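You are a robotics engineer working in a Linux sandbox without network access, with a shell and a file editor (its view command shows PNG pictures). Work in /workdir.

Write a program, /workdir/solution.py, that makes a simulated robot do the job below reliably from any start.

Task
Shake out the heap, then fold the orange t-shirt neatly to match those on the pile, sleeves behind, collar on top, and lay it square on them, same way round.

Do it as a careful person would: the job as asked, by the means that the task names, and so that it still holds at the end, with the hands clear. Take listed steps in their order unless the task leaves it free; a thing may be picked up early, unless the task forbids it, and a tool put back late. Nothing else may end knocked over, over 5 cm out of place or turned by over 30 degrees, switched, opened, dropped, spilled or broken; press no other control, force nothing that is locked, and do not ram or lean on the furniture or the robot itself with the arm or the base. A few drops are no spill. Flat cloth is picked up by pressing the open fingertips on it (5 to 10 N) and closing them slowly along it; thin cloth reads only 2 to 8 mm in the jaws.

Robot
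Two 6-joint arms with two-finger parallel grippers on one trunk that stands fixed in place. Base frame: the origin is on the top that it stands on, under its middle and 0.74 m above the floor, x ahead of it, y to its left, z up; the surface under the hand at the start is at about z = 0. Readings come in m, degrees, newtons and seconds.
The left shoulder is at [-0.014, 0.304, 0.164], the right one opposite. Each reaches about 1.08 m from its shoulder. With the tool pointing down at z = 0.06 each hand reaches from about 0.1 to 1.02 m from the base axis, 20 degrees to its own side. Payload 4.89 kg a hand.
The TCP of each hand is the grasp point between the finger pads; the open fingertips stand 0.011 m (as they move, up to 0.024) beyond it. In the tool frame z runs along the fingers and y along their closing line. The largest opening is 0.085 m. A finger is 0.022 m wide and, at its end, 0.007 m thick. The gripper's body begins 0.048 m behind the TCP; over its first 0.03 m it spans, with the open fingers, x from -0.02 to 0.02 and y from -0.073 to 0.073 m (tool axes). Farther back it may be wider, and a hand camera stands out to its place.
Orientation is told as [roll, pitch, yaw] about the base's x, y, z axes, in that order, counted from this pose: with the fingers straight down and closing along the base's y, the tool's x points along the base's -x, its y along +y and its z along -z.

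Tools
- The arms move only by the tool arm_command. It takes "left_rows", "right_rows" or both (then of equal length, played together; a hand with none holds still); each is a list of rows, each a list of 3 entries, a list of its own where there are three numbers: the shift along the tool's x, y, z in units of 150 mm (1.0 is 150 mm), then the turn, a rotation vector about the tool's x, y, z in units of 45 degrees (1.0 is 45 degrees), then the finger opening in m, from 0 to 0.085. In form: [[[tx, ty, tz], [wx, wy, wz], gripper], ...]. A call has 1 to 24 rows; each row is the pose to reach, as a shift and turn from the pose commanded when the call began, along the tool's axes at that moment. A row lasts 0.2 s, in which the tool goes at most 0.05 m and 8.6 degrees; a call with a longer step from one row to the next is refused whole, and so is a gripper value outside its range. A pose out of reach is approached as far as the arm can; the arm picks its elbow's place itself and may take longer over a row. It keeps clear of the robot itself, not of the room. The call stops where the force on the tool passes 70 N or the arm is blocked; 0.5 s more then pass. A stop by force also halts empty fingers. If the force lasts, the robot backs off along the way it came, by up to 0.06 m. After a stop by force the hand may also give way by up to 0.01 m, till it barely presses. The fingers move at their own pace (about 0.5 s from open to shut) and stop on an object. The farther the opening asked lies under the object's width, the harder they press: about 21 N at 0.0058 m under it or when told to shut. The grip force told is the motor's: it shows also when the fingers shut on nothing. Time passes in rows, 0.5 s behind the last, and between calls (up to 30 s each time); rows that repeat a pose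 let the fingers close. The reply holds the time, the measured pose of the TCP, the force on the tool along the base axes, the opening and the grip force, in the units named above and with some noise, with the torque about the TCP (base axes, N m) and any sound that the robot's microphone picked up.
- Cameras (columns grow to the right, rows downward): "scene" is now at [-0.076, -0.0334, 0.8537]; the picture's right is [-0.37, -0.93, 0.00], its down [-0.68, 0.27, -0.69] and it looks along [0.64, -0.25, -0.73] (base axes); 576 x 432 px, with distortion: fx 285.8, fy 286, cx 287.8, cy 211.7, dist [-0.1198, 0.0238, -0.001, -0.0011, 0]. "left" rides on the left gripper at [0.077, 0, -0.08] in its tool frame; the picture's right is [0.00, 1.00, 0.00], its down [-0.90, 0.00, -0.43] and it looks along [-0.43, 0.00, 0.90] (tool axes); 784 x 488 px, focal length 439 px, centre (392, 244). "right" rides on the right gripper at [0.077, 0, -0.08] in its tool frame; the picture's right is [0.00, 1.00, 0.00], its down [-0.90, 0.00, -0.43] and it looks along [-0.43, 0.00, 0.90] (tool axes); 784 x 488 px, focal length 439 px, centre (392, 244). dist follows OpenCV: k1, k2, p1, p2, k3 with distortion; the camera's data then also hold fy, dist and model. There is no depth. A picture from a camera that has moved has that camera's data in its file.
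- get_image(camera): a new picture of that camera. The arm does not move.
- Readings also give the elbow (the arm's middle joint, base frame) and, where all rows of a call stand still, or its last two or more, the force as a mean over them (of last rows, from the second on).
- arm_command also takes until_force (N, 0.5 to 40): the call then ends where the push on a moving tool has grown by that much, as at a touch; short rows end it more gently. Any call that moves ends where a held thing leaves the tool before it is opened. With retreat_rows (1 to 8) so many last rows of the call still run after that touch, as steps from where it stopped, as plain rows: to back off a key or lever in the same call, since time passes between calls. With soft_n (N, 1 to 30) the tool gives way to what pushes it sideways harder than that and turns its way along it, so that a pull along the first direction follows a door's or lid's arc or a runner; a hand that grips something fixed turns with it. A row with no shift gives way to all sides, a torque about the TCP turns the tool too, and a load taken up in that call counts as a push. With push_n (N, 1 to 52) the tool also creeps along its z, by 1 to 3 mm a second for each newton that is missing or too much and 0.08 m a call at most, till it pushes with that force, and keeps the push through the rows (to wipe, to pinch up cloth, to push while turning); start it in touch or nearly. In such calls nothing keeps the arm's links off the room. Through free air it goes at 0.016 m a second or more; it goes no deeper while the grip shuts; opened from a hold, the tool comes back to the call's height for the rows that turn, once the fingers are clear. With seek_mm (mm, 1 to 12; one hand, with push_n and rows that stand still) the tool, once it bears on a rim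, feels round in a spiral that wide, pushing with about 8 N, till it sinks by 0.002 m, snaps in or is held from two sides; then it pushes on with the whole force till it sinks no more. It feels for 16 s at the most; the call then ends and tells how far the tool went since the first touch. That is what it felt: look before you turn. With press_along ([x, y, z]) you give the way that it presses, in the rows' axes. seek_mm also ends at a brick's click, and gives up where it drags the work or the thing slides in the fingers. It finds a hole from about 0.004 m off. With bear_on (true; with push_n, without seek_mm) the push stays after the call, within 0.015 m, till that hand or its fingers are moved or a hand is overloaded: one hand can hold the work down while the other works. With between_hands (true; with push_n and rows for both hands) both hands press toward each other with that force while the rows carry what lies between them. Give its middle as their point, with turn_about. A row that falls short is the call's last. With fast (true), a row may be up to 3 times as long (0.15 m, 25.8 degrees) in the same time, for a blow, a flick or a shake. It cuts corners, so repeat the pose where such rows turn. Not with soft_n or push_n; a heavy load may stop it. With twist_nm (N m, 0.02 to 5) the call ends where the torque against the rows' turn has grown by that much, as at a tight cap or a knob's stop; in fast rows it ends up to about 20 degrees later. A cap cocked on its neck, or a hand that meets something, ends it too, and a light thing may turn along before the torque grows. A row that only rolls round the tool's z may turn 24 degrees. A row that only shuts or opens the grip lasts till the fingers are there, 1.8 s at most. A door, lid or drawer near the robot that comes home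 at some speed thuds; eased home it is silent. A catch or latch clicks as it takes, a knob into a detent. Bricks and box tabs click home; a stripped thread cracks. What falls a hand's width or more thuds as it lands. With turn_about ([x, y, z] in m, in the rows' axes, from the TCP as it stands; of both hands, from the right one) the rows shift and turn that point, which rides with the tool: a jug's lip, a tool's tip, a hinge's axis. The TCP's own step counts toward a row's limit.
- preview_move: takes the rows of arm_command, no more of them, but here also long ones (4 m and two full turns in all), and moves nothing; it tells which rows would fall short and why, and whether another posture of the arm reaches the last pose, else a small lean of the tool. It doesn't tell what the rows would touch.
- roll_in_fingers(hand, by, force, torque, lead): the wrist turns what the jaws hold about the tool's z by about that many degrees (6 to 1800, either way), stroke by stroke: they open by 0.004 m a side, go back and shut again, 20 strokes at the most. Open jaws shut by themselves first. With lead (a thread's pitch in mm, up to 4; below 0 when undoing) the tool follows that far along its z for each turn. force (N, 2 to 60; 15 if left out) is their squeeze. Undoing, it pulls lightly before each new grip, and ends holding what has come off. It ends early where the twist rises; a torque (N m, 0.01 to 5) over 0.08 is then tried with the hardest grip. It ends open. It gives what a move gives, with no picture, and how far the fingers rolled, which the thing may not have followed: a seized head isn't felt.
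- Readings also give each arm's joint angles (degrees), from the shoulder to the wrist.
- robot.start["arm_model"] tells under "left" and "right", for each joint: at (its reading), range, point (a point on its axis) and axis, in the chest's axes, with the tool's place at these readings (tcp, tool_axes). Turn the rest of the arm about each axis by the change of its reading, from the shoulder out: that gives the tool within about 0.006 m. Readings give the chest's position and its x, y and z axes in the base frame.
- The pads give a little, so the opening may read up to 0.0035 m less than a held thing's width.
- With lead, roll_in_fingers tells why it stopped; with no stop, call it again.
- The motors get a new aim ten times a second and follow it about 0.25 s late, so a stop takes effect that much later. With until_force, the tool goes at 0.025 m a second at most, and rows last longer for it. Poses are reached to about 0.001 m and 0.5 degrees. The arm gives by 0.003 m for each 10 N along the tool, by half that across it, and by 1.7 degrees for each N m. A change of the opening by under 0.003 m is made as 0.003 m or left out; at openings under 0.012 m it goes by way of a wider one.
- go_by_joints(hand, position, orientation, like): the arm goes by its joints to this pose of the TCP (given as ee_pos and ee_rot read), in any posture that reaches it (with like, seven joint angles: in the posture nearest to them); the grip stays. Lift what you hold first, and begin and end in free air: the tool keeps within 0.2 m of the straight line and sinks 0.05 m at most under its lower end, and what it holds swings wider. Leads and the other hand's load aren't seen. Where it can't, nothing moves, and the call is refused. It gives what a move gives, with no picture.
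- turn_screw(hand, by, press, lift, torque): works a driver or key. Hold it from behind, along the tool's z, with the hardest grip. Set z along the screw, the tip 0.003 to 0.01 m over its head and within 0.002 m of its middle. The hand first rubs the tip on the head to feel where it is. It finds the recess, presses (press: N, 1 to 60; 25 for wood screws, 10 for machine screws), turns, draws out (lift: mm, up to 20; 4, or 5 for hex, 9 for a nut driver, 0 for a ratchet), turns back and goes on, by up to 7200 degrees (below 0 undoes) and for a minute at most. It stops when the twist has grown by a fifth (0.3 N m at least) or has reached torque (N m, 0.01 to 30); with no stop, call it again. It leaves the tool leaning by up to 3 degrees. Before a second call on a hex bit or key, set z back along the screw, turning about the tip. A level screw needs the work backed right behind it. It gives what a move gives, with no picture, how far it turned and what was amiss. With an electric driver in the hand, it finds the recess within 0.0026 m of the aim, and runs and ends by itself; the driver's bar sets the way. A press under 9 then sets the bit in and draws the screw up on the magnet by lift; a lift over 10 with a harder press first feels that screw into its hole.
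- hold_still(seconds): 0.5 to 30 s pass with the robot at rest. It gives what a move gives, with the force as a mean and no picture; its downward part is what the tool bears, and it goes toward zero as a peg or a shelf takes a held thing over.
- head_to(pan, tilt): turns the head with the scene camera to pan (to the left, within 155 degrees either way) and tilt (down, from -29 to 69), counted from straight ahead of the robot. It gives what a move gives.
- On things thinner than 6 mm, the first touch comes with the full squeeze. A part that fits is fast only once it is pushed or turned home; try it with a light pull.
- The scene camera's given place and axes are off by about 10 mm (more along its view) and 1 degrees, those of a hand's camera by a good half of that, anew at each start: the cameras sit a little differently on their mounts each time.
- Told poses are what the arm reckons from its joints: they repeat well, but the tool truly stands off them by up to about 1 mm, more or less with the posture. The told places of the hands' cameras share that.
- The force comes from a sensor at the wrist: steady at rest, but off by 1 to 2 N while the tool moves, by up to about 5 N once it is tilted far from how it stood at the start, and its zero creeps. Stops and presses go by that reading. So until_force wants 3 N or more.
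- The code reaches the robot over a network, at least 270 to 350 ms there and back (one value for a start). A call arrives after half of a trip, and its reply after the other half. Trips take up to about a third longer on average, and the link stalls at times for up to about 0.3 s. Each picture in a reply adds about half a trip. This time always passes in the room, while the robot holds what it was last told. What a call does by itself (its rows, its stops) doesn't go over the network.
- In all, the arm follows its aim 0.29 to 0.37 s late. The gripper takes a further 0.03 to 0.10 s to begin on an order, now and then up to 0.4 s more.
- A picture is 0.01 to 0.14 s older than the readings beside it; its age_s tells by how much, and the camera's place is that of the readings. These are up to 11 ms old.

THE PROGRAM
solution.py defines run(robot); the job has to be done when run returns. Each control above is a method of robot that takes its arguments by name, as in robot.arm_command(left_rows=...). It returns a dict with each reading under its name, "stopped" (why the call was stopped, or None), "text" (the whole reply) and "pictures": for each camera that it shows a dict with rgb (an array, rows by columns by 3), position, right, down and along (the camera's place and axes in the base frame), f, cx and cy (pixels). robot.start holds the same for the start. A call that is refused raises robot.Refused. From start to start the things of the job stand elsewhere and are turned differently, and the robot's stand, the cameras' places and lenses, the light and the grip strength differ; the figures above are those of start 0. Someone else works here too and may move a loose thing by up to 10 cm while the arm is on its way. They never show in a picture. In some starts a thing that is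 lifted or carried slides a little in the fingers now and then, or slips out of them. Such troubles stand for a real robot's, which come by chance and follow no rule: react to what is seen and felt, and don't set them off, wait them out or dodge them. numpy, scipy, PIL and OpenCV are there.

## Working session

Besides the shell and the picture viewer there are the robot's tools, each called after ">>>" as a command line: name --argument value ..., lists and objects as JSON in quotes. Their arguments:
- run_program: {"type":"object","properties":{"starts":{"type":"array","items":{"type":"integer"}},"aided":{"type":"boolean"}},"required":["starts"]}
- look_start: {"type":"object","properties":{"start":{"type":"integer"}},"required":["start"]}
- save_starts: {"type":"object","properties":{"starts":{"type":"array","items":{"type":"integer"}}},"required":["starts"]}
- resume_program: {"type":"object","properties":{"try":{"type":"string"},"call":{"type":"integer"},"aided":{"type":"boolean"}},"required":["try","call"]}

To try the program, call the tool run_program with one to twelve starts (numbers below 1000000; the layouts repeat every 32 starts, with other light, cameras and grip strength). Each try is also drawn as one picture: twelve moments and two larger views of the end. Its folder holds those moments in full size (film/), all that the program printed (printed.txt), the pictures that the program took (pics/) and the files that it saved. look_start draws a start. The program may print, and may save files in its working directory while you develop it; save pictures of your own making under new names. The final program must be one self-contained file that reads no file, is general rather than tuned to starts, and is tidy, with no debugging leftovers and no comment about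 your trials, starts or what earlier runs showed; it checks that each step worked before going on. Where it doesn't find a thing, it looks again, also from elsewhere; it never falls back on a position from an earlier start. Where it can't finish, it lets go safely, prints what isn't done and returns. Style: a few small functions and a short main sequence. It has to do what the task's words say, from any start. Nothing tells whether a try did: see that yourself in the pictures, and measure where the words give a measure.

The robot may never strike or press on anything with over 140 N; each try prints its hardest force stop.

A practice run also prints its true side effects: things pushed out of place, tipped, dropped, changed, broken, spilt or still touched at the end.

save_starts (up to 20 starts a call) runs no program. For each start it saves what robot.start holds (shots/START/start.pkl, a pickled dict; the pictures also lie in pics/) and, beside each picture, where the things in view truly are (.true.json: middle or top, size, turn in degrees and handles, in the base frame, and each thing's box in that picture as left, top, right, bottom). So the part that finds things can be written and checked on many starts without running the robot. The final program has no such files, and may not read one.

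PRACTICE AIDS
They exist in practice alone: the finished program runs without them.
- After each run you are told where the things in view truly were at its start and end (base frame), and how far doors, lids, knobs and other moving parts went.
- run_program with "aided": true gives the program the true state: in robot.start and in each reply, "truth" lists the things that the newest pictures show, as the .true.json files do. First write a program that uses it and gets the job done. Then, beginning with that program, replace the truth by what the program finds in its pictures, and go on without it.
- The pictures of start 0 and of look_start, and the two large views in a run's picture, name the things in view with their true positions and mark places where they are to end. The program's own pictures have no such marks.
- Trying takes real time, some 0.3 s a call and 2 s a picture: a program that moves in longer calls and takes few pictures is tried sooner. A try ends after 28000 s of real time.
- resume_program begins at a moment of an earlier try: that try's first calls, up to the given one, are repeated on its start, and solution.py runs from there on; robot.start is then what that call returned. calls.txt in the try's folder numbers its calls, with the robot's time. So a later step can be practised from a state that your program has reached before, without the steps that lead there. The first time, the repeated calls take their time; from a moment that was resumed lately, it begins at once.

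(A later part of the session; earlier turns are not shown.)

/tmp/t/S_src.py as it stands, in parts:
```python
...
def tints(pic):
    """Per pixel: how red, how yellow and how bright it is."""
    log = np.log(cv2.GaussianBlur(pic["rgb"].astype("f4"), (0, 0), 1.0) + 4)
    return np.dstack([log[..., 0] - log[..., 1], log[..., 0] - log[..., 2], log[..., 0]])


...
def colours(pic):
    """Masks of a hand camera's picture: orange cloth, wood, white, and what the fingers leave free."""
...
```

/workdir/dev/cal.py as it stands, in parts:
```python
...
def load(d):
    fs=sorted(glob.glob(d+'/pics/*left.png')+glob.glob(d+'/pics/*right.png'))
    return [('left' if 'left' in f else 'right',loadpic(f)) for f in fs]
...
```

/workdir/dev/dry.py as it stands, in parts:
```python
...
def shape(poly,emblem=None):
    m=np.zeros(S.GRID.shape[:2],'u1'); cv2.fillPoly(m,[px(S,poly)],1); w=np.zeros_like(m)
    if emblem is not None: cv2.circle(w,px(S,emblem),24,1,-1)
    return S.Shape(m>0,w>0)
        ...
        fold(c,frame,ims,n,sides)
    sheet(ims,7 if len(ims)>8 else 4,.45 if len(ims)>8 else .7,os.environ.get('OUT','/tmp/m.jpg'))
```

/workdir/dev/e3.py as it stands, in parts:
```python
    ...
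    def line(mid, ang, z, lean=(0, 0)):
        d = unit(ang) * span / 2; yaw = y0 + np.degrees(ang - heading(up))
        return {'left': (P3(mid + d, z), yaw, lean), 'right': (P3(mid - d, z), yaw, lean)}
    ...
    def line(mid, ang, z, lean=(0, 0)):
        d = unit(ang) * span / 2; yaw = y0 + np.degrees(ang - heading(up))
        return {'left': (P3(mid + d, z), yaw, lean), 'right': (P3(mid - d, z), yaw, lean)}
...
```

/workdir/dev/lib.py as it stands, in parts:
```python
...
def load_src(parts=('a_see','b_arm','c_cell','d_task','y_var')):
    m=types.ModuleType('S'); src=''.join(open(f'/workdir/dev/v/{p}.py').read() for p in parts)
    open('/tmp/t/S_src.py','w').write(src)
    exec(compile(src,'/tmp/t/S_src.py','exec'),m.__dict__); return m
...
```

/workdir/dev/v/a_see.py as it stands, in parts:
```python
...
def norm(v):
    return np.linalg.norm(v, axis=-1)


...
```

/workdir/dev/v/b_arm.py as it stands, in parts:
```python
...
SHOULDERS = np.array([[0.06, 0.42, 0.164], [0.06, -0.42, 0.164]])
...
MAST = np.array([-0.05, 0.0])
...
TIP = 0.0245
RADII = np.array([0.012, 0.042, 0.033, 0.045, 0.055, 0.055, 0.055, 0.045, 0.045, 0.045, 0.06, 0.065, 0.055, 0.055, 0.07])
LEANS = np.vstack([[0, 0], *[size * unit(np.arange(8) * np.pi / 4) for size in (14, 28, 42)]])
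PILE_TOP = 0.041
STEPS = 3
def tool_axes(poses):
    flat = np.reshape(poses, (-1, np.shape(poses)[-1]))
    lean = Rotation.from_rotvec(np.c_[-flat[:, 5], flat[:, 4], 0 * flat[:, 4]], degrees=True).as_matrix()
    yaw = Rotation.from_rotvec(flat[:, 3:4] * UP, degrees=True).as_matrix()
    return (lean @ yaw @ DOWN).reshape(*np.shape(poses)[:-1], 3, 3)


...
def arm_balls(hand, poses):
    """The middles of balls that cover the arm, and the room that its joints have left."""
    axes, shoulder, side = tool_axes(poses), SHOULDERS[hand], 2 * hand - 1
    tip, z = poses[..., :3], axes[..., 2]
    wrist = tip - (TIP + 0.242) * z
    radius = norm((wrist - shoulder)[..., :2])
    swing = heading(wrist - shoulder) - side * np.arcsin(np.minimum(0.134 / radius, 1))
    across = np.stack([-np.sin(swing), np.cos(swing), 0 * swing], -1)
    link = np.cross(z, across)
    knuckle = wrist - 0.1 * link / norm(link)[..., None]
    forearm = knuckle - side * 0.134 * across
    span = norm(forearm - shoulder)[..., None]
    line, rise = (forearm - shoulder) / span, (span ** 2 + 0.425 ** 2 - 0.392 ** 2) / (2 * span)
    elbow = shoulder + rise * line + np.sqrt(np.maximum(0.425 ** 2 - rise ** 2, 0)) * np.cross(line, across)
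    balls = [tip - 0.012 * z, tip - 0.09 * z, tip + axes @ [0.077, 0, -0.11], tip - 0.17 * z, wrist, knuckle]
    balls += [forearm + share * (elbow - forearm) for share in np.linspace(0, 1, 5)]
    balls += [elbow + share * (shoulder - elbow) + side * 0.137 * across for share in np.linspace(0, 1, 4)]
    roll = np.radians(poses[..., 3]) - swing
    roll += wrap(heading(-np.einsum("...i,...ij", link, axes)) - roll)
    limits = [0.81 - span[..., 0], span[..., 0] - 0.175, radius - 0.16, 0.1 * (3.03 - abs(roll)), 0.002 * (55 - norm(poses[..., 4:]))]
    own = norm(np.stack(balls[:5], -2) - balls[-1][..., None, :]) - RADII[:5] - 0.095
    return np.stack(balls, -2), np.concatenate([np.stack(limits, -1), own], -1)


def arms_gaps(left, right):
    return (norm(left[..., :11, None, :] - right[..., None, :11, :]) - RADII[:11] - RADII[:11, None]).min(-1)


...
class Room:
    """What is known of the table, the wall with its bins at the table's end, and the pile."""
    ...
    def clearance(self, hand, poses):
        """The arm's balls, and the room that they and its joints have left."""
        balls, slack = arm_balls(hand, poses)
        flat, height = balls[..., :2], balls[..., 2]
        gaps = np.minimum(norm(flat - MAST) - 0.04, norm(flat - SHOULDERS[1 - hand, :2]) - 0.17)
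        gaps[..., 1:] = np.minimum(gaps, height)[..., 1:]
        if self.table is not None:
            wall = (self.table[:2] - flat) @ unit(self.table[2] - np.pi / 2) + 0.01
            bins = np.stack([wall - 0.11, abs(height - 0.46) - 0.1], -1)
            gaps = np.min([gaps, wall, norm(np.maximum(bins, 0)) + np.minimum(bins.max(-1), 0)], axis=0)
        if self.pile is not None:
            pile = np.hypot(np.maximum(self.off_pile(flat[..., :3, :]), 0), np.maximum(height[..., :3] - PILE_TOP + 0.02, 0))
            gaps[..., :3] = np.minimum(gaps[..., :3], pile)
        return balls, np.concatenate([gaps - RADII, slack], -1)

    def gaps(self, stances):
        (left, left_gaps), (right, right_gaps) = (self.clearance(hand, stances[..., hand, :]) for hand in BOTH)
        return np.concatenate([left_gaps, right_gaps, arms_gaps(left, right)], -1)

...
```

```bash
cd /workdir; cat dev/lib.py | head -30; cat > /tmp/an.py <<'EOF'
import sys, glob, pickle, re, collections, numpy as np
src=''.join(open(f'/workdir/dev/v/{f}').read() for f in ('a_see.py','b_arm.py')); exec(src)
np.set_printoptions(suppress=True, precision=3, linewidth=200)
D=[]
for f in glob.glob('/workdir/runs/008_*/probe.pkl'):
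    for path,text in pickle.load(open(f,'rb')):
        m=re.findall(r'(left|right) hand would fall short: .*?\(row (\d+): (.*?); short by ([\d.]+) m',text)
        m=sorted((int(r)-1,h,why,float(s)) for h,r,why,s in m)
        D.append((path,m[0] if m else None))
print(len(D), collections.Counter((d[1][2],d[1][0]<3) if d[1] else None for d in D))
pickle.dump(D,open('/workdir/dev/probe_data.pkl','wb'))
st=collections.defaultdict(list)
for path,m in D:
    if m and m[0]>=3 and 'other arm' in m[2]:
        s=path[m[0]]
        l,r=arm_balls(0,s[0])[0],arm_balls(1,s[1])[0]
        g=norm(l[:,None]-r[None])-RADII-RADII[:,None]
        i,j=np.unravel_index(g.argmin(),g.shape); st[tuple(sorted((int(i),int(j))))].append(g.min())
for k in sorted(st):
    if len(st[k])>8: print(k,len(st[k]),np.percentile(st[k],[5,50,95,100]))
EOF
python3 /tmp/an.py
```

```text
import sys, json, glob, os, numpy as np, types
from PIL import Image
sys.path[:0]=['/workdir','/workdir/dev']
def load_src(parts=('a_see','b_arm','c_cell','d_task','y_var')):
    m=types.ModuleType('S'); src=''.join(open(f'/workdir/dev/v/{p}.py').read() for p in parts)
    open('/tmp/t/S_src.py','w').write(src)
    exec(compile(src,'/tmp/t/S_src.py','exec'),m.__dict__); return m
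def pic(path):
    d=json.load(open(path[:-4]+'.json')); d={k:np.array(v) if isinstance(v,list) else v for k,v in d.items()}
    d['rgb']=np.array(Image.open(path).convert('RGB')); return d
def handpics(run):
    fs=sorted(f for f in glob.glob(run+'/pics/*.png') if 'scene' not in f)
    return [('left' if 'left' in os.path.basename(f) else 'right',pic(f),f) for f in fs]
import cv2
def rgb_top(S, pics, height):
    GRID=S.GRID; best = np.zeros(GRID.shape[:2]); out = np.zeros((*best.shape, 3), 'u1')
    for pic in pics:
        rays = np.dstack([GRID, np.full(best.shape, height)]) - pic['position']; d = np.maximum(rays @ pic['along'], 1e-3)
        u, v = ((pic[c] + pic['f'] * (rays @ pic[x]) / d).astype('f4') for c, x in (('cx', 'right'), ('cy', 'down')))
        w = cv2.remap(S.colours(pic)[3].astype('f4'), u, v, 1) / (1 + S.norm(rays[..., :2]))
        out[w > best] = cv2.remap(pic['rgb'], u, v, 1)[w > best]; best = np.maximum(best, w)
    return out
def px(S,p): return np.round((np.asarray(p)-S.CORNER)/S.CELL).astype('i4')
3936 Counter({('the arm would meet the other arm', False): 1854, None: 1509, ("the arm would meet the robot's body", False): 540, ('the arm would meet the other arm', True): 18, ("the arm would meet the robot's body", True): 15})
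(0, 14) 10 [0.011 0.031 0.046 0.049]
(1, 1) 12 [-0.04  -0.032 -0.021 -0.019]
(1, 2) 25 [-0.043 -0.032 -0.019 -0.014]
(1, 11) 18 [0.008 0.055 0.077 0.08 ]
(1, 13) 26 [0.001 0.025 0.039 0.061]
(1, 14) 107 [0.013 0.03  0.048 0.066]
(2, 2) 9 [-0.049 -0.035  0.     0.014]
(2, 11) 18 [-0.     0.023  0.041  0.044]
(2, 13) 53 [-0.017  0.008  0.033  0.048]
(2, 14) 195 [-0.008  0.002  0.021  0.036]
(3, 5) 11 [-0.024 -0.014 -0.003 -0.002]
(3, 11) 14 [0.022 0.048 0.063 0.064]
(3, 14) 14 [0.008 0.018 0.033 0.034]
(4, 4) 397 [-0.033 -0.024 -0.012 -0.004]
(4, 5) 540 [-0.034 -0.024 -0.002  0.047]
(4, 6) 13 [-0.015 -0.008  0.002  0.005]
(4, 11) 41 [0.003 0.027 0.047 0.049]
(4, 12) 86 [-0.012  0.009  0.042  0.054]
(4, 13) 133 [-0.016  0.001  0.028  0.044]
(5, 6) 34 [-0.011  0.001  0.022  0.034]
(5, 11) 12 [-0.001  0.02   0.036  0.041]
(5, 12) 18 [-0.022 -0.011  0.008  0.031]
(5, 13) 18 [-0.021 -0.011  0.01   0.013]
```

```bash
cd /workdir; cat > /tmp/an2.py <<'EOF'
import sys, glob, pickle, re, collections, numpy as np
src=''.join(open(f'/workdir/dev/v/{f}').read() for f in ('a_see.py','b_arm.py')); exec(src)
np.set_printoptions(suppress=True, precision=3, linewidth=200)
D=pickle.load(open('/workdir/dev/probe_data.pkl','rb'))
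def fr(hand, poses):
    b=arm_balls(hand,poses)[0]; ax=tool_axes(poses); side=2*hand-1
    wrist,kn,fa,el=b[...,4,:],b[...,5,:],b[...,6,:],b[...,10,:]
    ac=(kn-fa)/0.134   # outward
    return dict(tip=poses[...,:3],ax=ax,z=ax[...,2],wrist=wrist,kn=kn,fa=fa,el=el,ac=ac,sh=SHOULDERS[hand]+0*el,link=(wrist-kn)/0.1)
def balls(F,p):
    t,ax,z=F['tip'],F['ax'],F['z']
    B=[t+ax@[0,0,-p[0]], t+ax@[0,p[1],-p[2]], t+ax@[0,-p[1],-p[2]], t+ax@[p[3],0,-p[4]], t-p[5]*z, F['wrist']+p[6]*z, F['kn']+p[7]*F['link']]
    B+=[F['fa']+p[8]*F['ac']+s*(F['el']-F['fa']) for s in np.linspace(0,1,6)]
    B+=[F['el']+s*(F['sh']-F['el'])+p[9 if 0<s<1 else 10 if s==0 else 11]*F['ac'] for s in np.linspace(0,1,6)]+[F['sh'], F['sh']-[0,0,.1]]
    return np.stack(B,-2)
grp=np.array([0,1,1,2,3,4,5,6,7,7,7,7,8,9,10,10,10,10,11,12,12])
p0=np.array([.015,.02,.08,.077,.11,.17,0,0,0,.137,.137,.137]); r0=np.array([.02,.04,.033,.045,.045,.045,.045,.045,.06,.065,.06,.08,.08])
hit=np.array([(path[m[0]]+path[m[0]-1])/2 for path,m in D if m and m[0]>=3 and 'other arm' in m[2]])
ok=np.array([path[-1] for path,m in D if not m]+[path[m[0]-2] for path,m in D if m and m[0]>=4])
body=[(int(m[1]=='right'),(path[m[0]]+path[m[0]-1])/2) for path,m in D if m and m[0]>=3 and 'body' in m[2]]
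FH=[fr(h,hit[:,h]) for h in (0,1)]; FO=[fr(h,ok[:,h]) for h in (0,1)]
def gap(F,x,arg=False):
    p,r=x[:12],x[12:][grp]; l,rr=balls(F[0],p),balls(F[1],p)
    g=norm(l[:,:,None]-rr[:,None])-r-r[:,None]
    g=g.reshape(len(g),-1)
    return (g.min(1),np.unravel_index(g.argmin(1),(len(r),len(r)))) if arg else g.min(1)
x0=np.r_[p0,r0]
def res(x): return np.r_[gap(FH,x), np.minimum(gap(FO,x),0), .3*(x-x0)]
x=optimize.least_squares(res,x0,loss='soft_l1',f_scale=.005,max_nfev=25).x
print(x[:12],x[12:]); g,(i,j)=gap(FH,x,True); print(np.percentile(g,[0,1,5,25,50,75,95,99,100])); print('ok',np.percentile(gap(FO,x),[0,1,5]))
st=collections.defaultdict(list)
for a,b,v in zip(i,j,g): st[tuple(sorted((int(a),int(b))))].append(v)
for k in sorted(st):
    if len(st[k])>8: print(k,len(st[k]),np.percentile(st[k],[5,50,95,100]))
# body
st=collections.defaultdict(list)
for h,s in body:
    B=balls(fr(h,s[h]),x[:12]); r=x[12:][grp]
    gm=norm(B[:13,:2]-MAST)-r[:13]; go=norm(B[:13,:2]-SHOULDERS[1-h,:2])-r[:13]; gs=norm(B[:7,:2]-SHOULDERS[h,:2])-r[:7]
    k=np.argmin([gm.min()-.04,go.min()-.08,gs.min()-.08]); g=[gm,go,gs][k]
    st[(['mast','other','own'][k],int(g.argmin()))].append((g.min(),*B[g.argmin()]))
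for k in sorted(st):
    a=np.array(st[k]); print(k,len(a),np.percentile(a[:,0],[5,50,95,100]),'z',np.percentile(a[:,3],[0,50,100]))
pickle.dump(x,open('/tmp/t/armfit.pkl','wb'))
EOF
time python3 /tmp/an2.py
```

```text
[-0.007  0.057  0.065  0.077  0.106  0.226 -0.032 -0.021  0.007  0.256  0.124  0.144] [ 0.01   0.011  0.011  0.038  0.037  0.043  0.068  0.05   0.054  0.02  -0.001  0.09   0.112]
[-0.037 -0.017 -0.009 -0.001  0.004  0.011  0.042  0.071  0.103]
ok [-0.073 -0.036 -0.018]
(0, 18) 41 [-0.01   0.011  0.035  0.044]
(1, 2) 12 [-0.009 -0.     0.009  0.009]
(1, 14) 10 [0.008 0.046 0.072 0.084]
(1, 18) 86 [-0.008  0.003  0.03   0.04 ]
(2, 2) 15 [-0.008  0.     0.01   0.011]
(2, 14) 14 [0.011 0.046 0.071 0.078]
(2, 18) 110 [-0.009  0.001  0.031  0.064]
(3, 14) 14 [0.027 0.056 0.078 0.086]
(3, 18) 184 [-0.01   0.     0.02   0.043]
(4, 4) 83 [-0.     0.005  0.016  0.023]
(4, 5) 50 [0.002 0.009 0.015 0.02 ]
(4, 6) 143 [-0.004  0.003  0.012  0.039]
(4, 14) 17 [-0.001  0.005  0.076  0.084]
(4, 15) 11 [-0.015  0.005  0.031  0.045]
(4, 16) 35 [-0.011 -0.001  0.021  0.023]
(4, 17) 39 [-0.022 -0.004  0.021  0.025]
(4, 18) 21 [0.009 0.021 0.041 0.071]
(5, 5) 314 [-0.     0.005  0.015  0.026]
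(5, 6) 335 [-0.006  0.003  0.016  0.041]
(5, 7) 9 [-0.001  0.003  0.009  0.011]
(5, 10) 10 [-0.005  0.023  0.044  0.047]
(5, 14) 21 [-0.008  0.025  0.062  0.076]
(5, 15) 27 [-0.02  -0.003  0.019  0.055]
(5, 16) 32 [-0.019 -0.003  0.016  0.04 ]
(6, 7) 35 [-0.009  0.     0.054  0.069]
(6, 14) 31 [0.003 0.043 0.068 0.072]
(6, 15) 30 [-0.008  0.021  0.048  0.066]
(6, 16) 22 [-0.018  0.011  0.053  0.074]
('mast', 0) 8 [0.004 0.021 0.06  0.067] z [0.093 0.343 0.444]
('mast', 1) 35 [0.004 0.049 0.092 0.098] z [0.081 0.176 0.522]
('mast', 2) 32 [0.011 0.05  0.078 0.096] z [0.083 0.223 0.523]
('mast', 3) 63 [0.014 0.042 0.071 0.084] z [0.085 0.208 0.366]
('mast', 4) 15 [0.008 0.025 0.069 0.075] z [0.192 0.366 0.674]
('mast', 5) 90 [-0.     0.025  0.065  0.085] z [0.27  0.373 0.543]
('mast', 6) 74 [-0.002  0.023  0.063  0.098] z [0.158 0.329 0.541]
('mast', 11) 1 [-0.003 -0.003 -0.003 -0.003] z [0.405 0.405 0.405]
('mast', 12) 1 [0.053 0.053 0.053 0.053] z [0.412 0.412 0.412]
('other', 1) 1 [0.1 0.1 0.1 0.1] z [0.08 0.08 0.08]
('own', 0) 3 [0.09  0.102 0.106 0.107] z [0.031 0.094 0.144]
('own', 1) 5 [0.097 0.126 0.142 0.145] z [0.129 0.181 0.233]
('own', 2) 8 [0.089 0.104 0.116 0.117] z [0.148 0.227 0.234]
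('own', 3) 7 [0.079 0.094 0.112 0.115] z [0.198 0.225 0.367]
('own', 6) 197 [0.093 0.1   0.135 0.161] z [0.314 0.384 0.532]
real	1m4.637s
user	0m59.404s
sys	0m7.304s
```

```bash
cd /workdir; cat > /tmp/an3.py <<'EOF'
exec(open('/tmp/an2.py').read().split('grp=')[0])
import matplotlib; matplotlib.use('Agg'); import matplotlib.pyplot as plt
hit=np.array([(path[m[0]]+path[m[0]-1])/2 for path,m in D if m and m[0]>=3 and 'other arm' in m[2]])
ok=np.array([path[-1] for path,m in D if not m]+[path[m[0]-1] for path,m in D if m and m[0]>=4])
def caps(F):
    t,ax,z,ac,el,sh,fa,kn,w,lk=(F[k] for k in 'tip ax z ac el sh fa kn wrist link'.split())
    ua=(el-sh)/.425; f=(fa-el)/.392; U=np.array([0,0,1.])
    return [('fing',t-.01*z,t-.06*z,.02),('body',t-.08*z,t-.15*z,.04),('cam',t+ax@[.077,0,-.11],t+ax@[.077,0,-.12],.025),
     ('w3',w+.06*z,w+.10*z,.04),('w2b',w-.02*z,w+.06*z,.04),('w2a',kn-.01*lk,kn+.11*lk,.04),('w1',fa-.02*ac,fa+.12*ac,.04),
     ('fore',el+.01*f,el+.39*f,.038),('elb',el+.02*ac,el+.14*ac,.055),('upper',sh+.138*ac,sh+.138*ac+.4*ua,.05),('shl',sh+.038*ac,sh+.158*ac,.06),('base',sh-.1*U,sh+.02*U,.06)]
def segd(a,b,c,d):
    s=np.linspace(0,1,14)[:,None,None]; p=a+s*(b-a); u=d-c; k=np.clip(((p-c)*u).sum(-1)/(u*u).sum(-1),0,1); return norm(p-c-k[...,None]*u).min(0)
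def G(S):
    L,R=(caps(fr(h,S[:,h])) for h in (0,1))
    return np.array([[min(0,0)+np.minimum(segd(a[1],a[2],b[1],b[2]),segd(b[1],b[2],a[1],a[2]))-a[3]-b[3] for b in R] for a in L]).transpose(2,0,1),[a[0] for a in L]
g,names=G(hit); n=len(names); k=g.reshape(len(g),-1).argmin(1); st=collections.defaultdict(list)
for kk,v in zip(k,g.reshape(len(g),-1).min(1)): st[tuple(sorted((kk//n,kk%n)))].append(v)
go,_=G(ok); go=np.minimum(go,go.transpose(0,2,1))
for k in sorted(st):
    if len(st[k])>6: print(names[k[0]],names[k[1]],len(st[k]),np.percentile(st[k],[0,5,50,95,100]),'ok',np.percentile(go[:,k[0],k[1]],[0,.3,1]))
EOF
python3 /tmp/an3.py
```

```text
Traceback (most recent call last):
  File "/tmp/an3.py", line 2, in <module>
    import matplotlib; matplotlib.use('Agg'); import matplotlib.pyplot as plt
    ^^^^^^^^^^^^^^^^^
ModuleNotFoundError: No module named 'matplotlib'
```

```bash
cd /workdir; sed -i '/matplotlib/d' /tmp/an3.py; python3 /tmp/an3.py; python3 -c "
import pickle; s=pickle.load(open('/workdir/shots/0/start.pkl','rb')); import pprint; pprint.pprint(s['arm_model'],width=200,compact=True)" | cut -c1-220 | head -40
```

```text
fing upper 9 [-0.007 -0.005  0.024  0.069  0.078] ok [-0.054 -0.022 -0.005]
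fing shl 26 [-0.006 -0.003  0.025  0.056  0.061] ok [-0.07  -0.021  0.017]
body body 35 [-0.036 -0.033 -0.017 -0.006  0.002] ok [-0.047 -0.043 -0.036]
body cam 73 [-0.041 -0.035 -0.018 -0.001  0.02 ] ok [-0.05  -0.045 -0.039]
body elb 16 [0.006 0.02  0.066 0.089 0.093] ok [-0.059 -0.035  0.007]
body upper 35 [0.003 0.004 0.029 0.074 0.085] ok [-0.075 -0.045 -0.032]
body shl 171 [0.    0.01  0.026 0.045 0.058] ok [-0.073 -0.035 -0.004]
cam cam 13 [-0.034 -0.031 -0.012  0.013  0.032] ok [-0.037 -0.03  -0.026]
cam elb 13 [0.006 0.014 0.04  0.052 0.053] ok [-0.044 -0.027  0.033]
cam upper 82 [-0.014 -0.005  0.014  0.043  0.059] ok [-0.065 -0.045 -0.026]
cam shl 177 [-0.011 -0.005  0.004  0.02   0.043] ok [-0.048 -0.024 -0.002]
w3 w2a 14 [-0.008 -0.006  0.001  0.009  0.01 ] ok [-0.033 -0.026 -0.018]
w3 shl 7 [0.003 0.004 0.012 0.023 0.024] ok [-0.049 -0.014  0.016]
w2b w2b 40 [-0.004 -0.002  0.003  0.006  0.01 ] ok [-0.038 -0.031 -0.026]
w2b w2a 282 [-0.014 -0.008 -0.002  0.007  0.033] ok [-0.039 -0.034 -0.03 ]
w2b elb 22 [0.018 0.027 0.04  0.058 0.059] ok [-0.065 -0.049 -0.037]
w2b upper 90 [-0.005 -0.001  0.01   0.05   0.057] ok [-0.075 -0.059 -0.048]
w2a w2a 531 [-0.019 -0.012 -0.006  0.005  0.043] ok [-0.043 -0.033 -0.03 ]
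w2a w1 28 [0.002 0.005 0.023 0.041 0.046] ok [-0.026 -0.015 -0.009]
w2a fore 8 [-0.005 -0.004  0.003  0.018  0.02 ] ok [-0.028 -0.004  0.027]
w2a elb 12 [0.012 0.018 0.034 0.057 0.06 ] ok [-0.058 -0.044 -0.032]
w2a upper 139 [-0.013 -0.009  0.009  0.047  0.057] ok [-0.069 -0.054 -0.048]
{'left': {'at': [32.48, 11.95, 0.0, 85.17, 97.15, 90.0, 32.54],
          'axis': [[0.0, 0.0, -1.0], [0.5371, 0.8435, 0.0], [0.0, 0.0, 0.0], [0.5371, 0.8435, 0.0], [-0.5371, -0.8435, 0.0], [0.8435, -0.5371, 0.0005], [-0.0004, 0.0003, 1.0]],
          'point': [[0.06, 0.42, 0.0], [-0.0141, 0.3036, 0.0], [-0.0141, 0.3036, 0.0], [0.1305, 0.3668, 0.4158], [0.4586, 0.1579, 0.3672], [0.3904, 0.0508, 0.3672], [0.4748, -0.0029, 0.2673]],
          'range': [[-170.0, 170.0], [-95.0, 112.0], [0.0, 0.0], [2.0, 164.0], [-66.0, 273.0], [-170.0, 170.0], [-175.0, 175.0]],
          'slides': [False, False, False, False, False, False, False],
          'tcp': [0.4749, -0.003, 0.1252],
          'tool_axes': [[-1.0, -0.001, -0.0004], [-0.001, 1.0, -0.0003], [0.0004, -0.0003, -1.0]]},
 'right': {'at': [-38.99, -13.03, 0.0, 114.3, 101.22, 89.94, -38.9],
           'axis': [[0.0, 0.0, 1.0], [0.6292, 0.7773, 0.0], [0.0, 0.0, 0.0], [0.6292, 0.7773, 0.0], [-0.6292, -0.7773, 0.0], [-0.7773, 0.6292, 0.0008], [0.0, 0.0012, -1.0]],
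           'point': [[0.06, -0.42, 0.0], [0.1468, -0.3127, 0.0], [0.1468, -0.3127, 0.0], [-0.0101, -0.3542, 0.4141], [0.2887, -0.5961, 0.3375], [0.3686, -0.4974, 0.3375], [0.4464, -0.5602, 0.2374]],
           'range': [[-170.0, 170.0], [-95.0, 112.0], [0.0, 0.0], [2.0, 164.0], [-66.0, 273.0], [-170.0, 170.0], [-175.0, 175.0]],
           'slides': [False, False, False, False, False, False, False],
           'tcp': [0.4464, -0.56, 0.0954],
           'tool_axes': [[-1.0, 0.0015, 0.0], [0.0015, 1.0, 0.0012], [0.0, 0.0012, -1.0]]}}
```

```bash
cd /workdir; cat > /tmp/an4.py <<'EOF'
s=open('/tmp/an3.py').read()
a=s.index("    return [('fing'"); b=s.index("def segd")
exec(s[:a]+'''    return [('fing',t-.0245*z,t-.08*z,0),('body',t-.08*z,t-.17*z,0),('w3',t-.17*z,w,0),('w2',w,kn,0),('w1',kn,fa,0),
     ('fore',el,fa,0),('upper',sh+.138*ac,el,0),('shl',sh,sh+.138*ac,0)]
'''+s[b:])
EOF
python3 /tmp/an4.py
```

```text
fing fing 56 [0.023 0.032 0.071 0.176 0.257] ok [0.009 0.019 0.036]
fing upper 305 [0.087 0.115 0.148 0.255 0.307] ok [0.034 0.063 0.09 ]
body body 21 [0.049 0.05  0.071 0.086 0.088] ok [0.033 0.037 0.044]
body upper 238 [0.126 0.131 0.151 0.198 0.301] ok [0.046 0.071 0.094]
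w3 w3 262 [0.071 0.077 0.086 0.098 0.133] ok [0.041 0.052 0.057]
w3 w2 697 [0.072 0.076 0.084 0.115 0.259] ok [0.046 0.053 0.057]
w3 fore 39 [0.082 0.085 0.16  0.241 0.283] ok [0.05  0.09  0.112]
w3 upper 150 [0.108 0.123 0.145 0.24  0.263] ok [0.059 0.078 0.089]
w2 w1 23 [0.098 0.1   0.111 0.189 0.215] ok [0.058 0.063 0.067]
w2 fore 10 [0.107 0.107 0.117 0.205 0.25 ] ok [0.05  0.08  0.109]
w2 upper 27 [0.091 0.11  0.127 0.149 0.16 ] ok [0.068 0.081 0.091]
```

```bash
cd /workdir; cat > /tmp/an5.py <<'EOF'
s=open('/tmp/an3.py').read(); exec(s[:s.index('g,names=G(hit)')])
T=[x for f in glob.glob('/workdir/runs/008_*/probe.pkl') for x in pickle.load(open(f,'rb'))]
cnt=collections.Counter(); shown=collections.Counter()
for (path,m),(_,text) in list(zip(D,T))[:900]:
    g,names=G(path); g=g.reshape(24,-1); gm=g.min(1); n=len(names)
    last=24 if not m else m[0]
    if last<3: continue
    if gm[:last].min()<-0.025: tag='deep-none' if not m else 'deep'; r=gm[:last].argmin()
    elif m and 'other' in m[2] and gm[m[0]]>0.03: tag='early'; r=m[0]
    else: tag='fine'; r=0
    cnt[tag]+=1
    if tag!='fine' and shown[tag]<5:
        shown[tag]+=1; k=g[r].argmin(); print(tag,names[k//n],names[k%n],(gm*1000).round().astype(int), path[r].round(2).ravel(), re.sub('degrees.*','',text).replace('\n',' | ')[:230])
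print(cnt)
EOF
python3 /tmp/an5.py
```

```text
deep-none shl body [411 412  77  71  65  59  53  47  41  35  29  23  18  12   7   1  -4  -9 -14 -19 -23 -28 -32 -35] [  0.23   0.41   0.1  -68.54   8.72  -3.4    0.22   0.3    0.1  160.9   -6.25  -4.66] every row is in reach
early elb w2b [398 382  88  82  77  73  71  71  73  76  81  87  95  84  70  57  44  32  20   9  -2 -13 -24 -37] [  0.87   0.28   0.1  -47.03 -38.9  -19.85   0.38   0.25   0.1  119.84   5.42  -5.14] left hand would fall short: row 18, 19, 20 (row 18: the arm would meet the other arm; short by 0.007 m and 1.0  | right hand would fall short: row 19, 20 (row 19: the arm would meet the other arm; short by 0.012 m and 2.0 
deep-none body cam [406 397  83  77  71  65  59  52  46  40  34  28  22  15   9   3  -3  -9 -15 -21 -28 -34 -40 -46] [   0.2     0.3     0.1  -126.38   -7.95   -5.74    0.23    0.24    0.1   -16.61   14.58   -1.08] every row is in reach
deep-none body cam [416 411  70  65  60  55  50  45  40  35  29  24  19  14   9   4  -1  -6 -11 -16 -21 -26 -31 -36] [  0.57  -0.32   0.04 -44.82 -29.33  -1.01   0.53  -0.36   0.04 -88.56 -15.1  -31.84] every row is in reach
deep-none body cam [353 282  69  63  56  50  44  38  32  26  21  15  10   5   1  -3  -6  -9 -10 -13 -20 -26 -32 -38] [  0.53   0.25   0.15  74.67 -16.16 -25.97   0.5    0.08   0.15 -79.84   1.7    4.78] every row is in reach
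deep-none w2a w1 [402 387  76  67  59  52  45  39  35  31  27  24  22  19  17  15  14  13  13  12  11  -2 -15 -26] [   0.18   -0.02    0.45 -130.94   -2.01   -7.81   -0.02    0.01    0.45  158.98    8.18    3.74] every row is in reach
early shl body [410 386  47  41  35  29  23  18  12   7   0  -6 -12 -18 -24 -30 -34 -39 -42 -44 -48 -55 -61 -67] [ 0.35  0.3   0.15 68.7  -6.06 -2.47  0.12  0.15  0.15 29.3  -1.49  1.46] right hand would fall short: row 4, 5, 6, 7 (row 4: the arm would meet the other arm; short by 0.006 m and 0.0 
early body shl [407 406  51  45  39  33  28  22  17  12   7   2  -2  -7 -10 -14 -17 -20 -23 -29 -35 -41 -47 -52] [  0.22  -0.23   0.07 -47.97  11.66  17.57   0.48  -0.43   0.07  65.87   6.23  -8.24] left hand would fall short: row 5, 6, 7, 8 (row 5: the arm would meet the other arm; short by 0.004 m and 0.0 
deep body body [409 409  60  55  50  45  40  35  30  25  20  16  11   6   2  -3  -7 -11 -15 -19 -23 -26 -29 -31] [   0.64   -0.14    0.01 -160.93  -14.47    9.94    0.69   -0.14    0.01    8.52  -12.87   -6.35] left hand would fall short: row 24 (row 24: the arm would meet the other arm; short by 0.005 m and 1.0 
early body shl [408 407  53  47  41  36  30  25  19  14   8   3  -3  -8 -14 -19 -24 -30 -35 -41 -46 -51 -56 -61] [  0.11  -0.17   0.1  -11.09  11.27  10.38   0.44  -0.26   0.1   14.07  -4.64   3.47] left hand would fall short: row 6, 7, 8, 9, 10, 11, 12, 13, 14, 15, 16, 17, 18, 19, 20, 21, 22, 23, 24 (row 6: the arm would meet the other arm; short by 0.005 m and 0.0 
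early w2a upper [410 411  75  70  64  59  54  49  44  39  35  30  25  20  15  10   5   0  -5 -10 -15 -20 -25 -30] [  0.22  -0.24   0.15 -69.55   4.08   9.54   0.72  -0.28   0.15 -28.91 -17.72 -12.74] left hand would fall short: row 11 (row 11: the arm would meet the other arm; short by 0.006 m and 0.0 
deep cam body [394 344  68  61  53  46  39  32  25  19  13   8   3  -2  -5  -8  -9 -10  -9 -11 -16 -21 -26 -30] [  0.62   0.02   0.03 130.11  15.96  19.52   0.71  -0.1    0.03 -79.18   8.35  30.23] left hand would fall short: row 24 (row 24: the arm would meet the other arm; short by 0.004 m and 1.0 
deep body body [411 411  62  57  52  47  42  38  33  28  23  18  14   9   4  -1  -6 -10 -15 -20 -25 -29 -34 -39] [  0.41   0.19   0.01  -0.41 -15.42   4.51   0.42   0.17   0.01  20.13  -9.95  -8.85] right hand would fall short: row 24 (row 24: the arm would meet the other arm; short by 0.003 m and 0.0 
deep cam body [406 391  67  62  56  51  45  40  35  29  24  19  13   8   3  -2  -7 -12 -17 -22 -27 -32 -37 -42] [  0.62  -0.02   0.15 117.    -3.81   0.83   0.63  -0.15   0.15  51.44  10.22  15.36] left hand would fall short: row 24 (row 24: the arm would meet the other arm; short by 0.003 m and 1.0 
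deep body cam [411 413  67  62  57  51  46  40  35  29  24  19  13   8   2  -3  -8 -14 -19 -25 -30 -35 -41 -46] [  0.26  -0.04   0.15  16.91  23.59  -6.67   0.37  -0.08   0.15 -14.27   9.69 -14.87] left hand would fall short: row 22 (row 22: the arm would meet the other arm; short by 0.003 m and 0.0 
Counter({'fine': 656, 'deep-none': 198, 'early': 32, 'deep': 9})
```

```bash
cd /workdir; cat > /tmp/an6.py <<'EOF'
s=open('/tmp/an3.py').read(); exec(s[:s.index('g,names=G(hit)')])
g,names=G(hit); far=g[:,:8,:8].min((1,2))>0.03
H=hit[far]; print(len(H))
real=np.array([[[0.242,-0.242,0.168,-31,4,0],[0.524,-0.548,0.158,-48,-22,19]],[[0.244,-0.239,0.164,-31,2,1],[0.534,-0.544,0.154,-47,-23,20]],[[0.252,-0.238,0.145,-38,0,0],[0.561,-0.541,0.138,-45,-25,20]],[[0.189,-0.163,0.126,-140,-17,1],[0.294,-0.289,0.124,-139,4,-22]]])
def pts(F):
    t,ax,z,w,kn=F['tip'],F['ax'],F['z'],F['wrist'],F['kn']
    P=[(t+ax@[0,y,-d],r) for y,d,r in [(0,.01,.02),(.035,.075,.02),(-.035,.075,.02),(.015,.13,.03),(-.015,.13,.03),(0,.17,.04),(0,.21,.04),(0,.25,.04),(0,.285,.04)]]+[(t+ax@[.077,0,-.11],.025),(kn,.04),((kn+w)/2,.04),((kn+F['fa'])/2,.04)]
    return np.stack([p for p,_ in P],1),np.array([r for _,r in P])
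def inframe(S,h):
    A,B=fr(h,S[:,h]),fr(1-h,S[:,1-h]); P,r=pts(A); ua=(B['el']-B['sh'])/.425; ac=B['ac']; pp=np.cross(ua,ac)*(1-2*h)
    d=P-B['sh'][:,None]; return np.stack([(d*x[:,None]).sum(-1) for x in (ua,ac,pp)],-1),r
def gap(S,x,arg=False):
    out=[]
    for h in (0,1):
        q,r=inframe(S,h); s=np.clip(q[...,0],x[0],x[1]); k=s/.425
        out.append(np.sqrt((q[...,0]-s)**2+(q[...,1]-x[2]-k*x[3])**2+q[...,2]**2)-r-x[4]-k*x[5])
    return np.concatenate(out,1).min(1)
x=optimize.least_squares(lambda x:gap(H,x),[0,.425,.138,0,.07,0],loss='cauchy',f_scale=.005).x
print(x,np.percentile(gap(H,x),[0,1,5,25,50,75,95,99,100]),'real',gap(real,x),'ok',np.percentile(gap(ok,x),[0,1,3,5]))
im=np.full((700,1400,3),255,'u1')
Q=np.concatenate([inframe(H,h)[0] for h in (0,1)],1); r=np.tile(pts(fr(0,H[:,0]))[1],2)
s=np.clip(Q[...,0],x[0],x[1]); C=np.stack([s,x[2]+s/.425*x[3],0*s],-1); d=norm(Q-C)-r; k=d.argmin(1); n=np.arange(len(H))
q=Q[n,k]; c=C[n,k]; q=q-(q-c)/norm(q-c)[:,None]*r[k][:,None]
for p,kk in zip(q,k):
    col=tuple(int(v) for v in cv2.applyColorMap(np.uint8([[int(np.clip(p[0]/.5,0,1)*255)]]),cv2.COLORMAP_JET)[0,0])
    cv2.circle(im,(int(350+(p[1]-.138)*2000),int(350-p[2]*2000)),3,col,-1)
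    cv2.circle(im,(int(850+p[0]*1000),int(600-np.hypot(p[1]-.138,p[2])*3000)),2,(0,0,255) if kk%13<5 else (0,150,0) if kk%13==9 else (0,0,0),-1)
for R in (.05,.1): cv2.circle(im,(350,350),int(R*2000),(0,0,0)); cv2.line(im,(750,int(600-R*3000)),(1400,int(600-R*3000)),(0,0,0))
cv2.imwrite('/tmp/m.jpg',cv2.resize(im,None,fx=.7,fy=.7,interpolation=cv2.INTER_AREA))
EOF
python3 /tmp/an6.py
```

```text
808
[-0.186  0.438  0.149  0.017  0.068  0.001] [-0.046 -0.042 -0.033 -0.014 -0.     0.012  0.026  0.032  0.078] real [0.006 0.009 0.019 0.016] ok [-0.108 -0.086 -0.073 -0.063]
```

View /tmp/m.jpg

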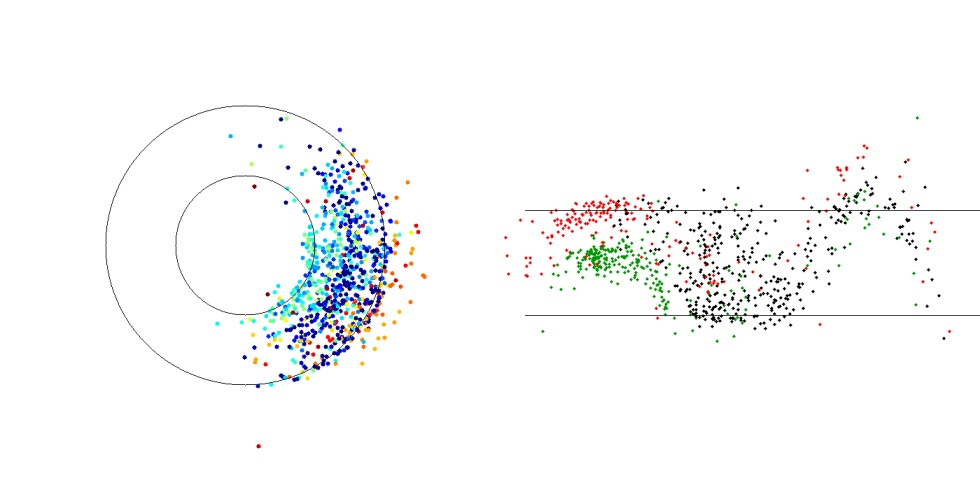

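```bash
cd /workdir; python3 - <<'EOF'
import re
p='dev/v/b_arm.py'; s=open(p).read()
s=s.replace('''0.06, 0.065, 0.055, 0.055, 0.07])
''','''0.06, 0.065, 0.055, 0.055, 0.07])
SHY = RADII + np.array([0.0] * 11 + [0.05, 0.04, 0.035, 0.035])
''')
s=s.replace('''    return (norm(left[..., :11, None, :] - right[..., None, :11, :]) - RADII[:11] - RADII[:11, None]).min(-1)''',
'''    pairs = ((left, right), (right, left))
    return np.concatenate([(norm(a[..., :7, None, :] - b[..., None, :, :]) - SHY - SHY[:7, None]).min(-1) for a, b in pairs], -1)''')
open(p,'w').write(s)
EOF
cat > /tmp/an7.py <<'EOF'
exec(open('/tmp/an2.py').read().split('def fr')[0])
room=Room()
for why in ('other arm','body'):
    S=np.array([path[m[0]] for path,m in D if m and m[0]>=3 and why in m[2]]); hs=np.array([int(m[1]=='right') for path,m in D if m and m[0]>=3 and why in m[2]])
    g=room.gaps(S); gm=g.min(1); print(why,len(S),np.percentile(gm,[5,50,90,95,99,100]))
    bad=np.nonzero(gm>0.008)[0]; print(len(bad),collections.Counter(g[bad].argmin(1).tolist()).most_common(8))
    if why=='body':
        for b in bad[::3]:
            B,sl=arm_balls(hs[b],S[b,hs[b]]); d=norm(B[:,:2]-MAST)-RADII; k=d.argmin()
            print(hs[b],S[b,hs[b]].round(2),'mast',k,d[k].round(3),B[k].round(2),'slack',sl.round(2))
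EOF
python3 /tmp/an7.py | cut -c1-200 | head -60
```

```text
other arm 1854 [-0.047 -0.025 -0.009 -0.002  0.011  0.03 ]
34 [(51, 16), (58, 10), (54, 3), (50, 2), (59, 1), (60, 1), (53, 1)]
body 540 [-0.05  -0.021  0.017  0.024  0.034  0.044]
86 [(46, 15), (21, 9), (20, 9), (29, 8), (26, 7), (4, 7), (30, 4), (2, 4)]
1 [  0.05   0.09   0.05 -39.05   6.55  -8.7 ] mast 5 0.056 [ 0.05 -0.05  0.3 ] slack [0.44 0.2  0.31 0.11 0.09 0.38 0.33 0.37 0.32 0.32]
1 [ 0.24 -0.41  0.1  13.14  9.16 -0.96] mast 11 0.069 [-0.1  -0.12  0.46] slack [0.58 0.05 0.06 0.22 0.09 0.04 0.02 0.01 0.05 0.11]
0 [  0.07   0.02   0.04 -70.53   4.75  15.63] mast 1 0.092 [0.08 0.04 0.13] slack [0.57 0.06 0.17 0.29 0.08 0.27 0.2  0.13 0.19 0.18]
0 [  0.01   0.05   0.15 -11.86   8.12   7.04] mast 2 0.05 [-0.05  0.08  0.27] slack [0.49 0.14 0.17 0.2  0.09 0.22 0.19 0.18 0.21 0.24]
1 [ 0.08 -0.03  0.03 43.44 -4.59 -8.59] mast 4 0.078 [ 0.06 -0.07  0.3 ] slack [0.56 0.08 0.19 0.26 0.09 0.28 0.22 0.16 0.2  0.2 ]
1 [  0.13  -0.26   0.1  126.53   5.62  12.32] mast 5 0.227 [ 0.07 -0.26  0.38] slack [0.57 0.06 0.08 0.14 0.08 0.05 0.03 0.08 0.06 0.13]
1 [  0.06   0.06   0.15 114.2    4.63 -35.38] mast 1 0.072 [0.06 0.   0.22] slack [0.55 0.08 0.16 0.22 0.04 0.32 0.25 0.21 0.22 0.21]
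0 [ 0.22  0.35  0.15 75.9  16.25  6.69] mast 11 0.13 [-0.14  0.17  0.47] slack [0.52 0.11 0.08 0.21 0.07 0.01 0.02 0.03 0.08 0.16]
1 [  0.23  -0.27   0.15  64.43  12.97 -19.  ] mast 11 0.169 [-0.17 -0.2   0.47] slack [0.53 0.11 0.07 0.15 0.06 0.02 0.02 0.03 0.08 0.15]
1 [  0.08   0.03   0.1  -73.09  -6.86 -19.38] mast 4 0.062 [ 0.05 -0.06  0.35] slack [0.53 0.11 0.2  0.05 0.07 0.32 0.26 0.32 0.24 0.23]
1 [ 0.19 -0.37  0.1  52.45 14.15 19.41] mast 13 0.229 [-0.03 -0.28  0.27] slack [0.58 0.05 0.07 0.22 0.06 0.06 0.02 0.04 0.05 0.11]
0 [  0.1    0.01   0.05 -74.12  -7.48  20.02] mast 4 0.097 [0.06 0.1  0.3 ] slack [0.59 0.04 0.16 0.29 0.07 0.29 0.22 0.15 0.18 0.17]
1 [ 0.03 -0.07  0.04 57.81 26.75  1.02] mast 1 0.09 [ 0.07 -0.06  0.12] slack [0.52 0.11 0.21 0.29 0.06 0.2  0.17 0.1  0.18 0.21]
0 [ 0.08 -0.03  0.05 47.97 -6.04 17.46] mast 2 0.053 [ 0.02 -0.05  0.17] slack [0.54 0.1  0.21 0.1  0.07 0.33 0.27 0.31 0.24 0.22]
0 [  0.03   0.03   0.25 -41.66 -10.62  17.79] mast 1 0.049 [0.02 0.06 0.33] slack [0.45 0.18 0.15 0.24 0.07 0.28 0.25 0.2  0.26 0.29]
1 [  0.04  -0.05   0.15  48.25 -10.05 -18.97] mast 1 0.066 [ 0.02 -0.08  0.23] slack [0.55 0.08 0.13 0.26 0.07 0.24 0.19 0.13 0.19 0.2 ]
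0 [  0.24   0.31   0.1  -84.68  17.19  15.83] mast 11 0.143 [-0.11  0.2   0.51] slack [0.56 0.08 0.1  0.11 0.06 0.03 0.02 0.06 0.07 0.13]
1 [  0.21  -0.35   0.1  -90.7   17.58   1.4 ] mast 11 0.184 [-0.17 -0.22  0.49] slack [0.57 0.07 0.08 0.17 0.07 0.04 0.02 0.03 0.06 0.13]
1 [ 0.04 -0.01  0.15 91.48 16.49 -9.58] mast 1 0.074 [ 0.06 -0.02  0.24] slack [0.47 0.17 0.21 0.25 0.07 0.25 0.22 0.16 0.24 0.27]
1 [ 0.24 -0.51  0.1  -0.02  3.29 -1.73] mast 11 0.067 [ 0.06 -0.08  0.45] slack [0.59 0.04 0.06 0.19 0.1  0.06 0.03 0.03 0.06 0.11]
1 [  0.05   0.04   0.15 -69.36  11.46 -18.  ] mast 1 0.073 [0.06 0.01 0.23] slack [0.48 0.16 0.22 0.07 0.07 0.3  0.26 0.33 0.26 0.27]
1 [  0.01  -0.02   0.25  47.32  -1.12 -37.57] mast 1 0.056 [ 0.01 -0.08  0.32] slack [0.54 0.09 0.08 0.26 0.03 0.26 0.21 0.15 0.2  0.21]
0 [  0.04   0.08   0.04 -51.66   2.51  -6.27] mast 4 0.059 [0.05 0.05 0.31] slack [0.52 0.11 0.21 0.27 0.1  0.22 0.19 0.12 0.19 0.22]
1 [   0.25   -0.39    0.1  -117.71   15.34  -19.36] mast 11 0.106 [-0.01 -0.17  0.52] slack [0.55 0.09 0.11 0.17 0.06 0.03 0.02 0.05 0.07 0.14]
0 [  0.17   0.23   0.1  -99.32  11.17   6.68] mast 14 0.228 [0.04 0.28 0.16] slack [0.58 0.06 0.07 0.15 0.08 0.05 0.03 0.05 0.06 0.12]
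1 [  0.02  -0.03   0.15 -85.5   24.67   4.99] mast 0 0.069 [ 0.03 -0.02  0.16] slack [0.41 0.22 0.26 0.05 0.06 0.23 0.23 0.31 0.26 0.31]
1 [ 0.05 -0.14  0.02 45.81  5.36 45.44] mast 5 0.049 [ 0.05 -0.02  0.27] slack [0.41 0.22 0.31 0.25 0.02 0.2  0.2  0.16 0.25 0.3 ]
1 [  0.21  -0.31   0.1  -84.95  11.63   2.78] mast 13 0.226 [-0.03 -0.28  0.27] slack [0.57 0.06 0.08 0.16 0.09 0.05 0.03 0.05 0.07 0.13]
0 [  0.04  -0.04   0.03 -61.28  10.38  18.16] mast 2 0.06 [0.02 0.05 0.12] slack [0.53 0.1  0.22 0.29 0.07 0.33 0.26 0.2  0.24 0.23]
```

```bash
cd /workdir; cat > /tmp/an8.py <<'EOF'
exec(open('/tmp/an2.py').read().split('def fr')[0])
def feats(h,p):
    B,sl=arm_balls(h,p)
    return np.r_[sl[1]+.175, sl[2]+.16, (norm(B[:6,None]-B[None,11:]).min(1)-RADII[:6]), (norm(B[:11,:2]-MAST)-RADII[:11]).min()]
hit=np.array([feats(int(m[1]=='right'),path[m[0],int(m[1]=='right')]) for path,m in D if m and m[0]>=3 and 'body' in m[2]])
ok=np.array([feats(h,path[-1 if not m else m[0]-1,h]) for path,m in D if not m or m[0]>=3 for h in (0,1)])
H=hit[hit[:,-1]>.11]; print(len(H)); print(np.percentile(H,[5,25,50,75,95,100],axis=0)); print('ok'); print(np.percentile(ok,[0.2,1,3,10],axis=0))
print('mast',np.percentile(hit[hit[:,-1]<.11,-1],[5,25,50,75,90,95]))
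EOF
python3 /tmp/an8.py
```

```text
207
[[0.197 0.194 0.102 0.092 0.059 0.13  0.188 0.137 0.143]
 [0.211 0.2   0.125 0.108 0.064 0.141 0.198 0.147 0.17 ]
 [0.235 0.218 0.141 0.118 0.111 0.154 0.22  0.164 0.227]
 [0.267 0.24  0.161 0.124 0.166 0.172 0.238 0.187 0.285]
 [0.332 0.263 0.206 0.203 0.204 0.252 0.309 0.236 0.324]
 [0.644 0.743 0.651 0.552 0.582 0.481 0.393 0.337 0.349]]
ok
[[ 0.19   0.187  0.105  0.098  0.064  0.134  0.189  0.132 -0.024]
 [ 0.203  0.201  0.13   0.115  0.079  0.146  0.204  0.142 -0.009]
 [ 0.223  0.227  0.164  0.14   0.153  0.178  0.23   0.156  0.015]
 [ 0.282  0.308  0.28   0.255  0.249  0.272  0.29   0.198  0.1  ]]
mast [-0.013  0.002  0.017  0.042  0.068  0.085]
```

```bash
cd /workdir; python3 - <<'EOF'
p='dev/v/b_arm.py'; s=open(p).read()
s=s.replace("span[..., 0] - 0.175, radius - 0.16,","span[..., 0] - 0.2, radius - 0.19,")
s=s.replace("- RADII[:5] - 0.095","- [0.11, 0.16, 0.105, 0.17, 0.22]")
s=s.replace("norm(flat - MAST) - 0.04,","norm(flat - MAST) - 0.06,")
open(p,'w').write(s)
EOF
python3 /tmp/an7.py | grep -v mast | cut -c1-200
cat > /tmp/c1.py <<'EOF'
import sys; sys.path.insert(0,'/workdir/dev')
from lib import *; import pickle
S=load_src()
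def view(run,k):
    v=pickle.load(open(f'/workdir/runs/{run}/view{k:02d}.pkl','rb'))
    v['pics']=[dict(p,rgb=cv2.imdecode(p['rgb'],1)) for p in v['pics']]; return v
ims=[]
for run,k,i in [('007_start32',1,0),('007_start33',2,0),('007_start33',2,1),('007_start44',2,1)]:
    p=view(run,k)['pics'][i]; c,w,wh,f=S.colours(p); t=S.tints(p)-p['cast']; print(run,p['cast'])
    ims+=[p['rgb'],np.dstack([c*255,w*150,wh*255]).astype('u1'),cv2.applyColorMap(np.clip(t[...,0]/.8*255,0,255).astype('u1'),cv2.COLORMAP_JET)[...,::-1]]
    if run=='007_start32': np.save('/tmp/t/p32.npy',p['rgb'])
im=np.vstack([np.hstack(ims[k:k+3]) for k in range(0,12,3)]); Image.fromarray(im).resize((im.shape[1]//2,im.shape[0]//2)).save('/tmp/m.jpg')
EOF
python3 /tmp/c1.py
```

```text
other arm 1854 [-0.048 -0.025 -0.009 -0.003  0.011  0.019]
26 [(51, 12), (58, 7), (54, 2), (50, 2), (5, 1), (30, 1), (41, 1)]
body 540 [-0.069 -0.03  -0.001  0.004  0.016  0.03 ]
15 [(26, 6), (29, 2), (53, 1), (46, 1), (5, 1), (27, 1), (16, 1), (25, 1)]
007_start32 [0.0485338  0.12703824 0.        ]
007_start33 [0.05380893 0.06983674 0.        ]
007_start33 [-0.02626467 -0.04505193  0.        ]
007_start44 [0.06743884 0.15873432 0.        ]
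```

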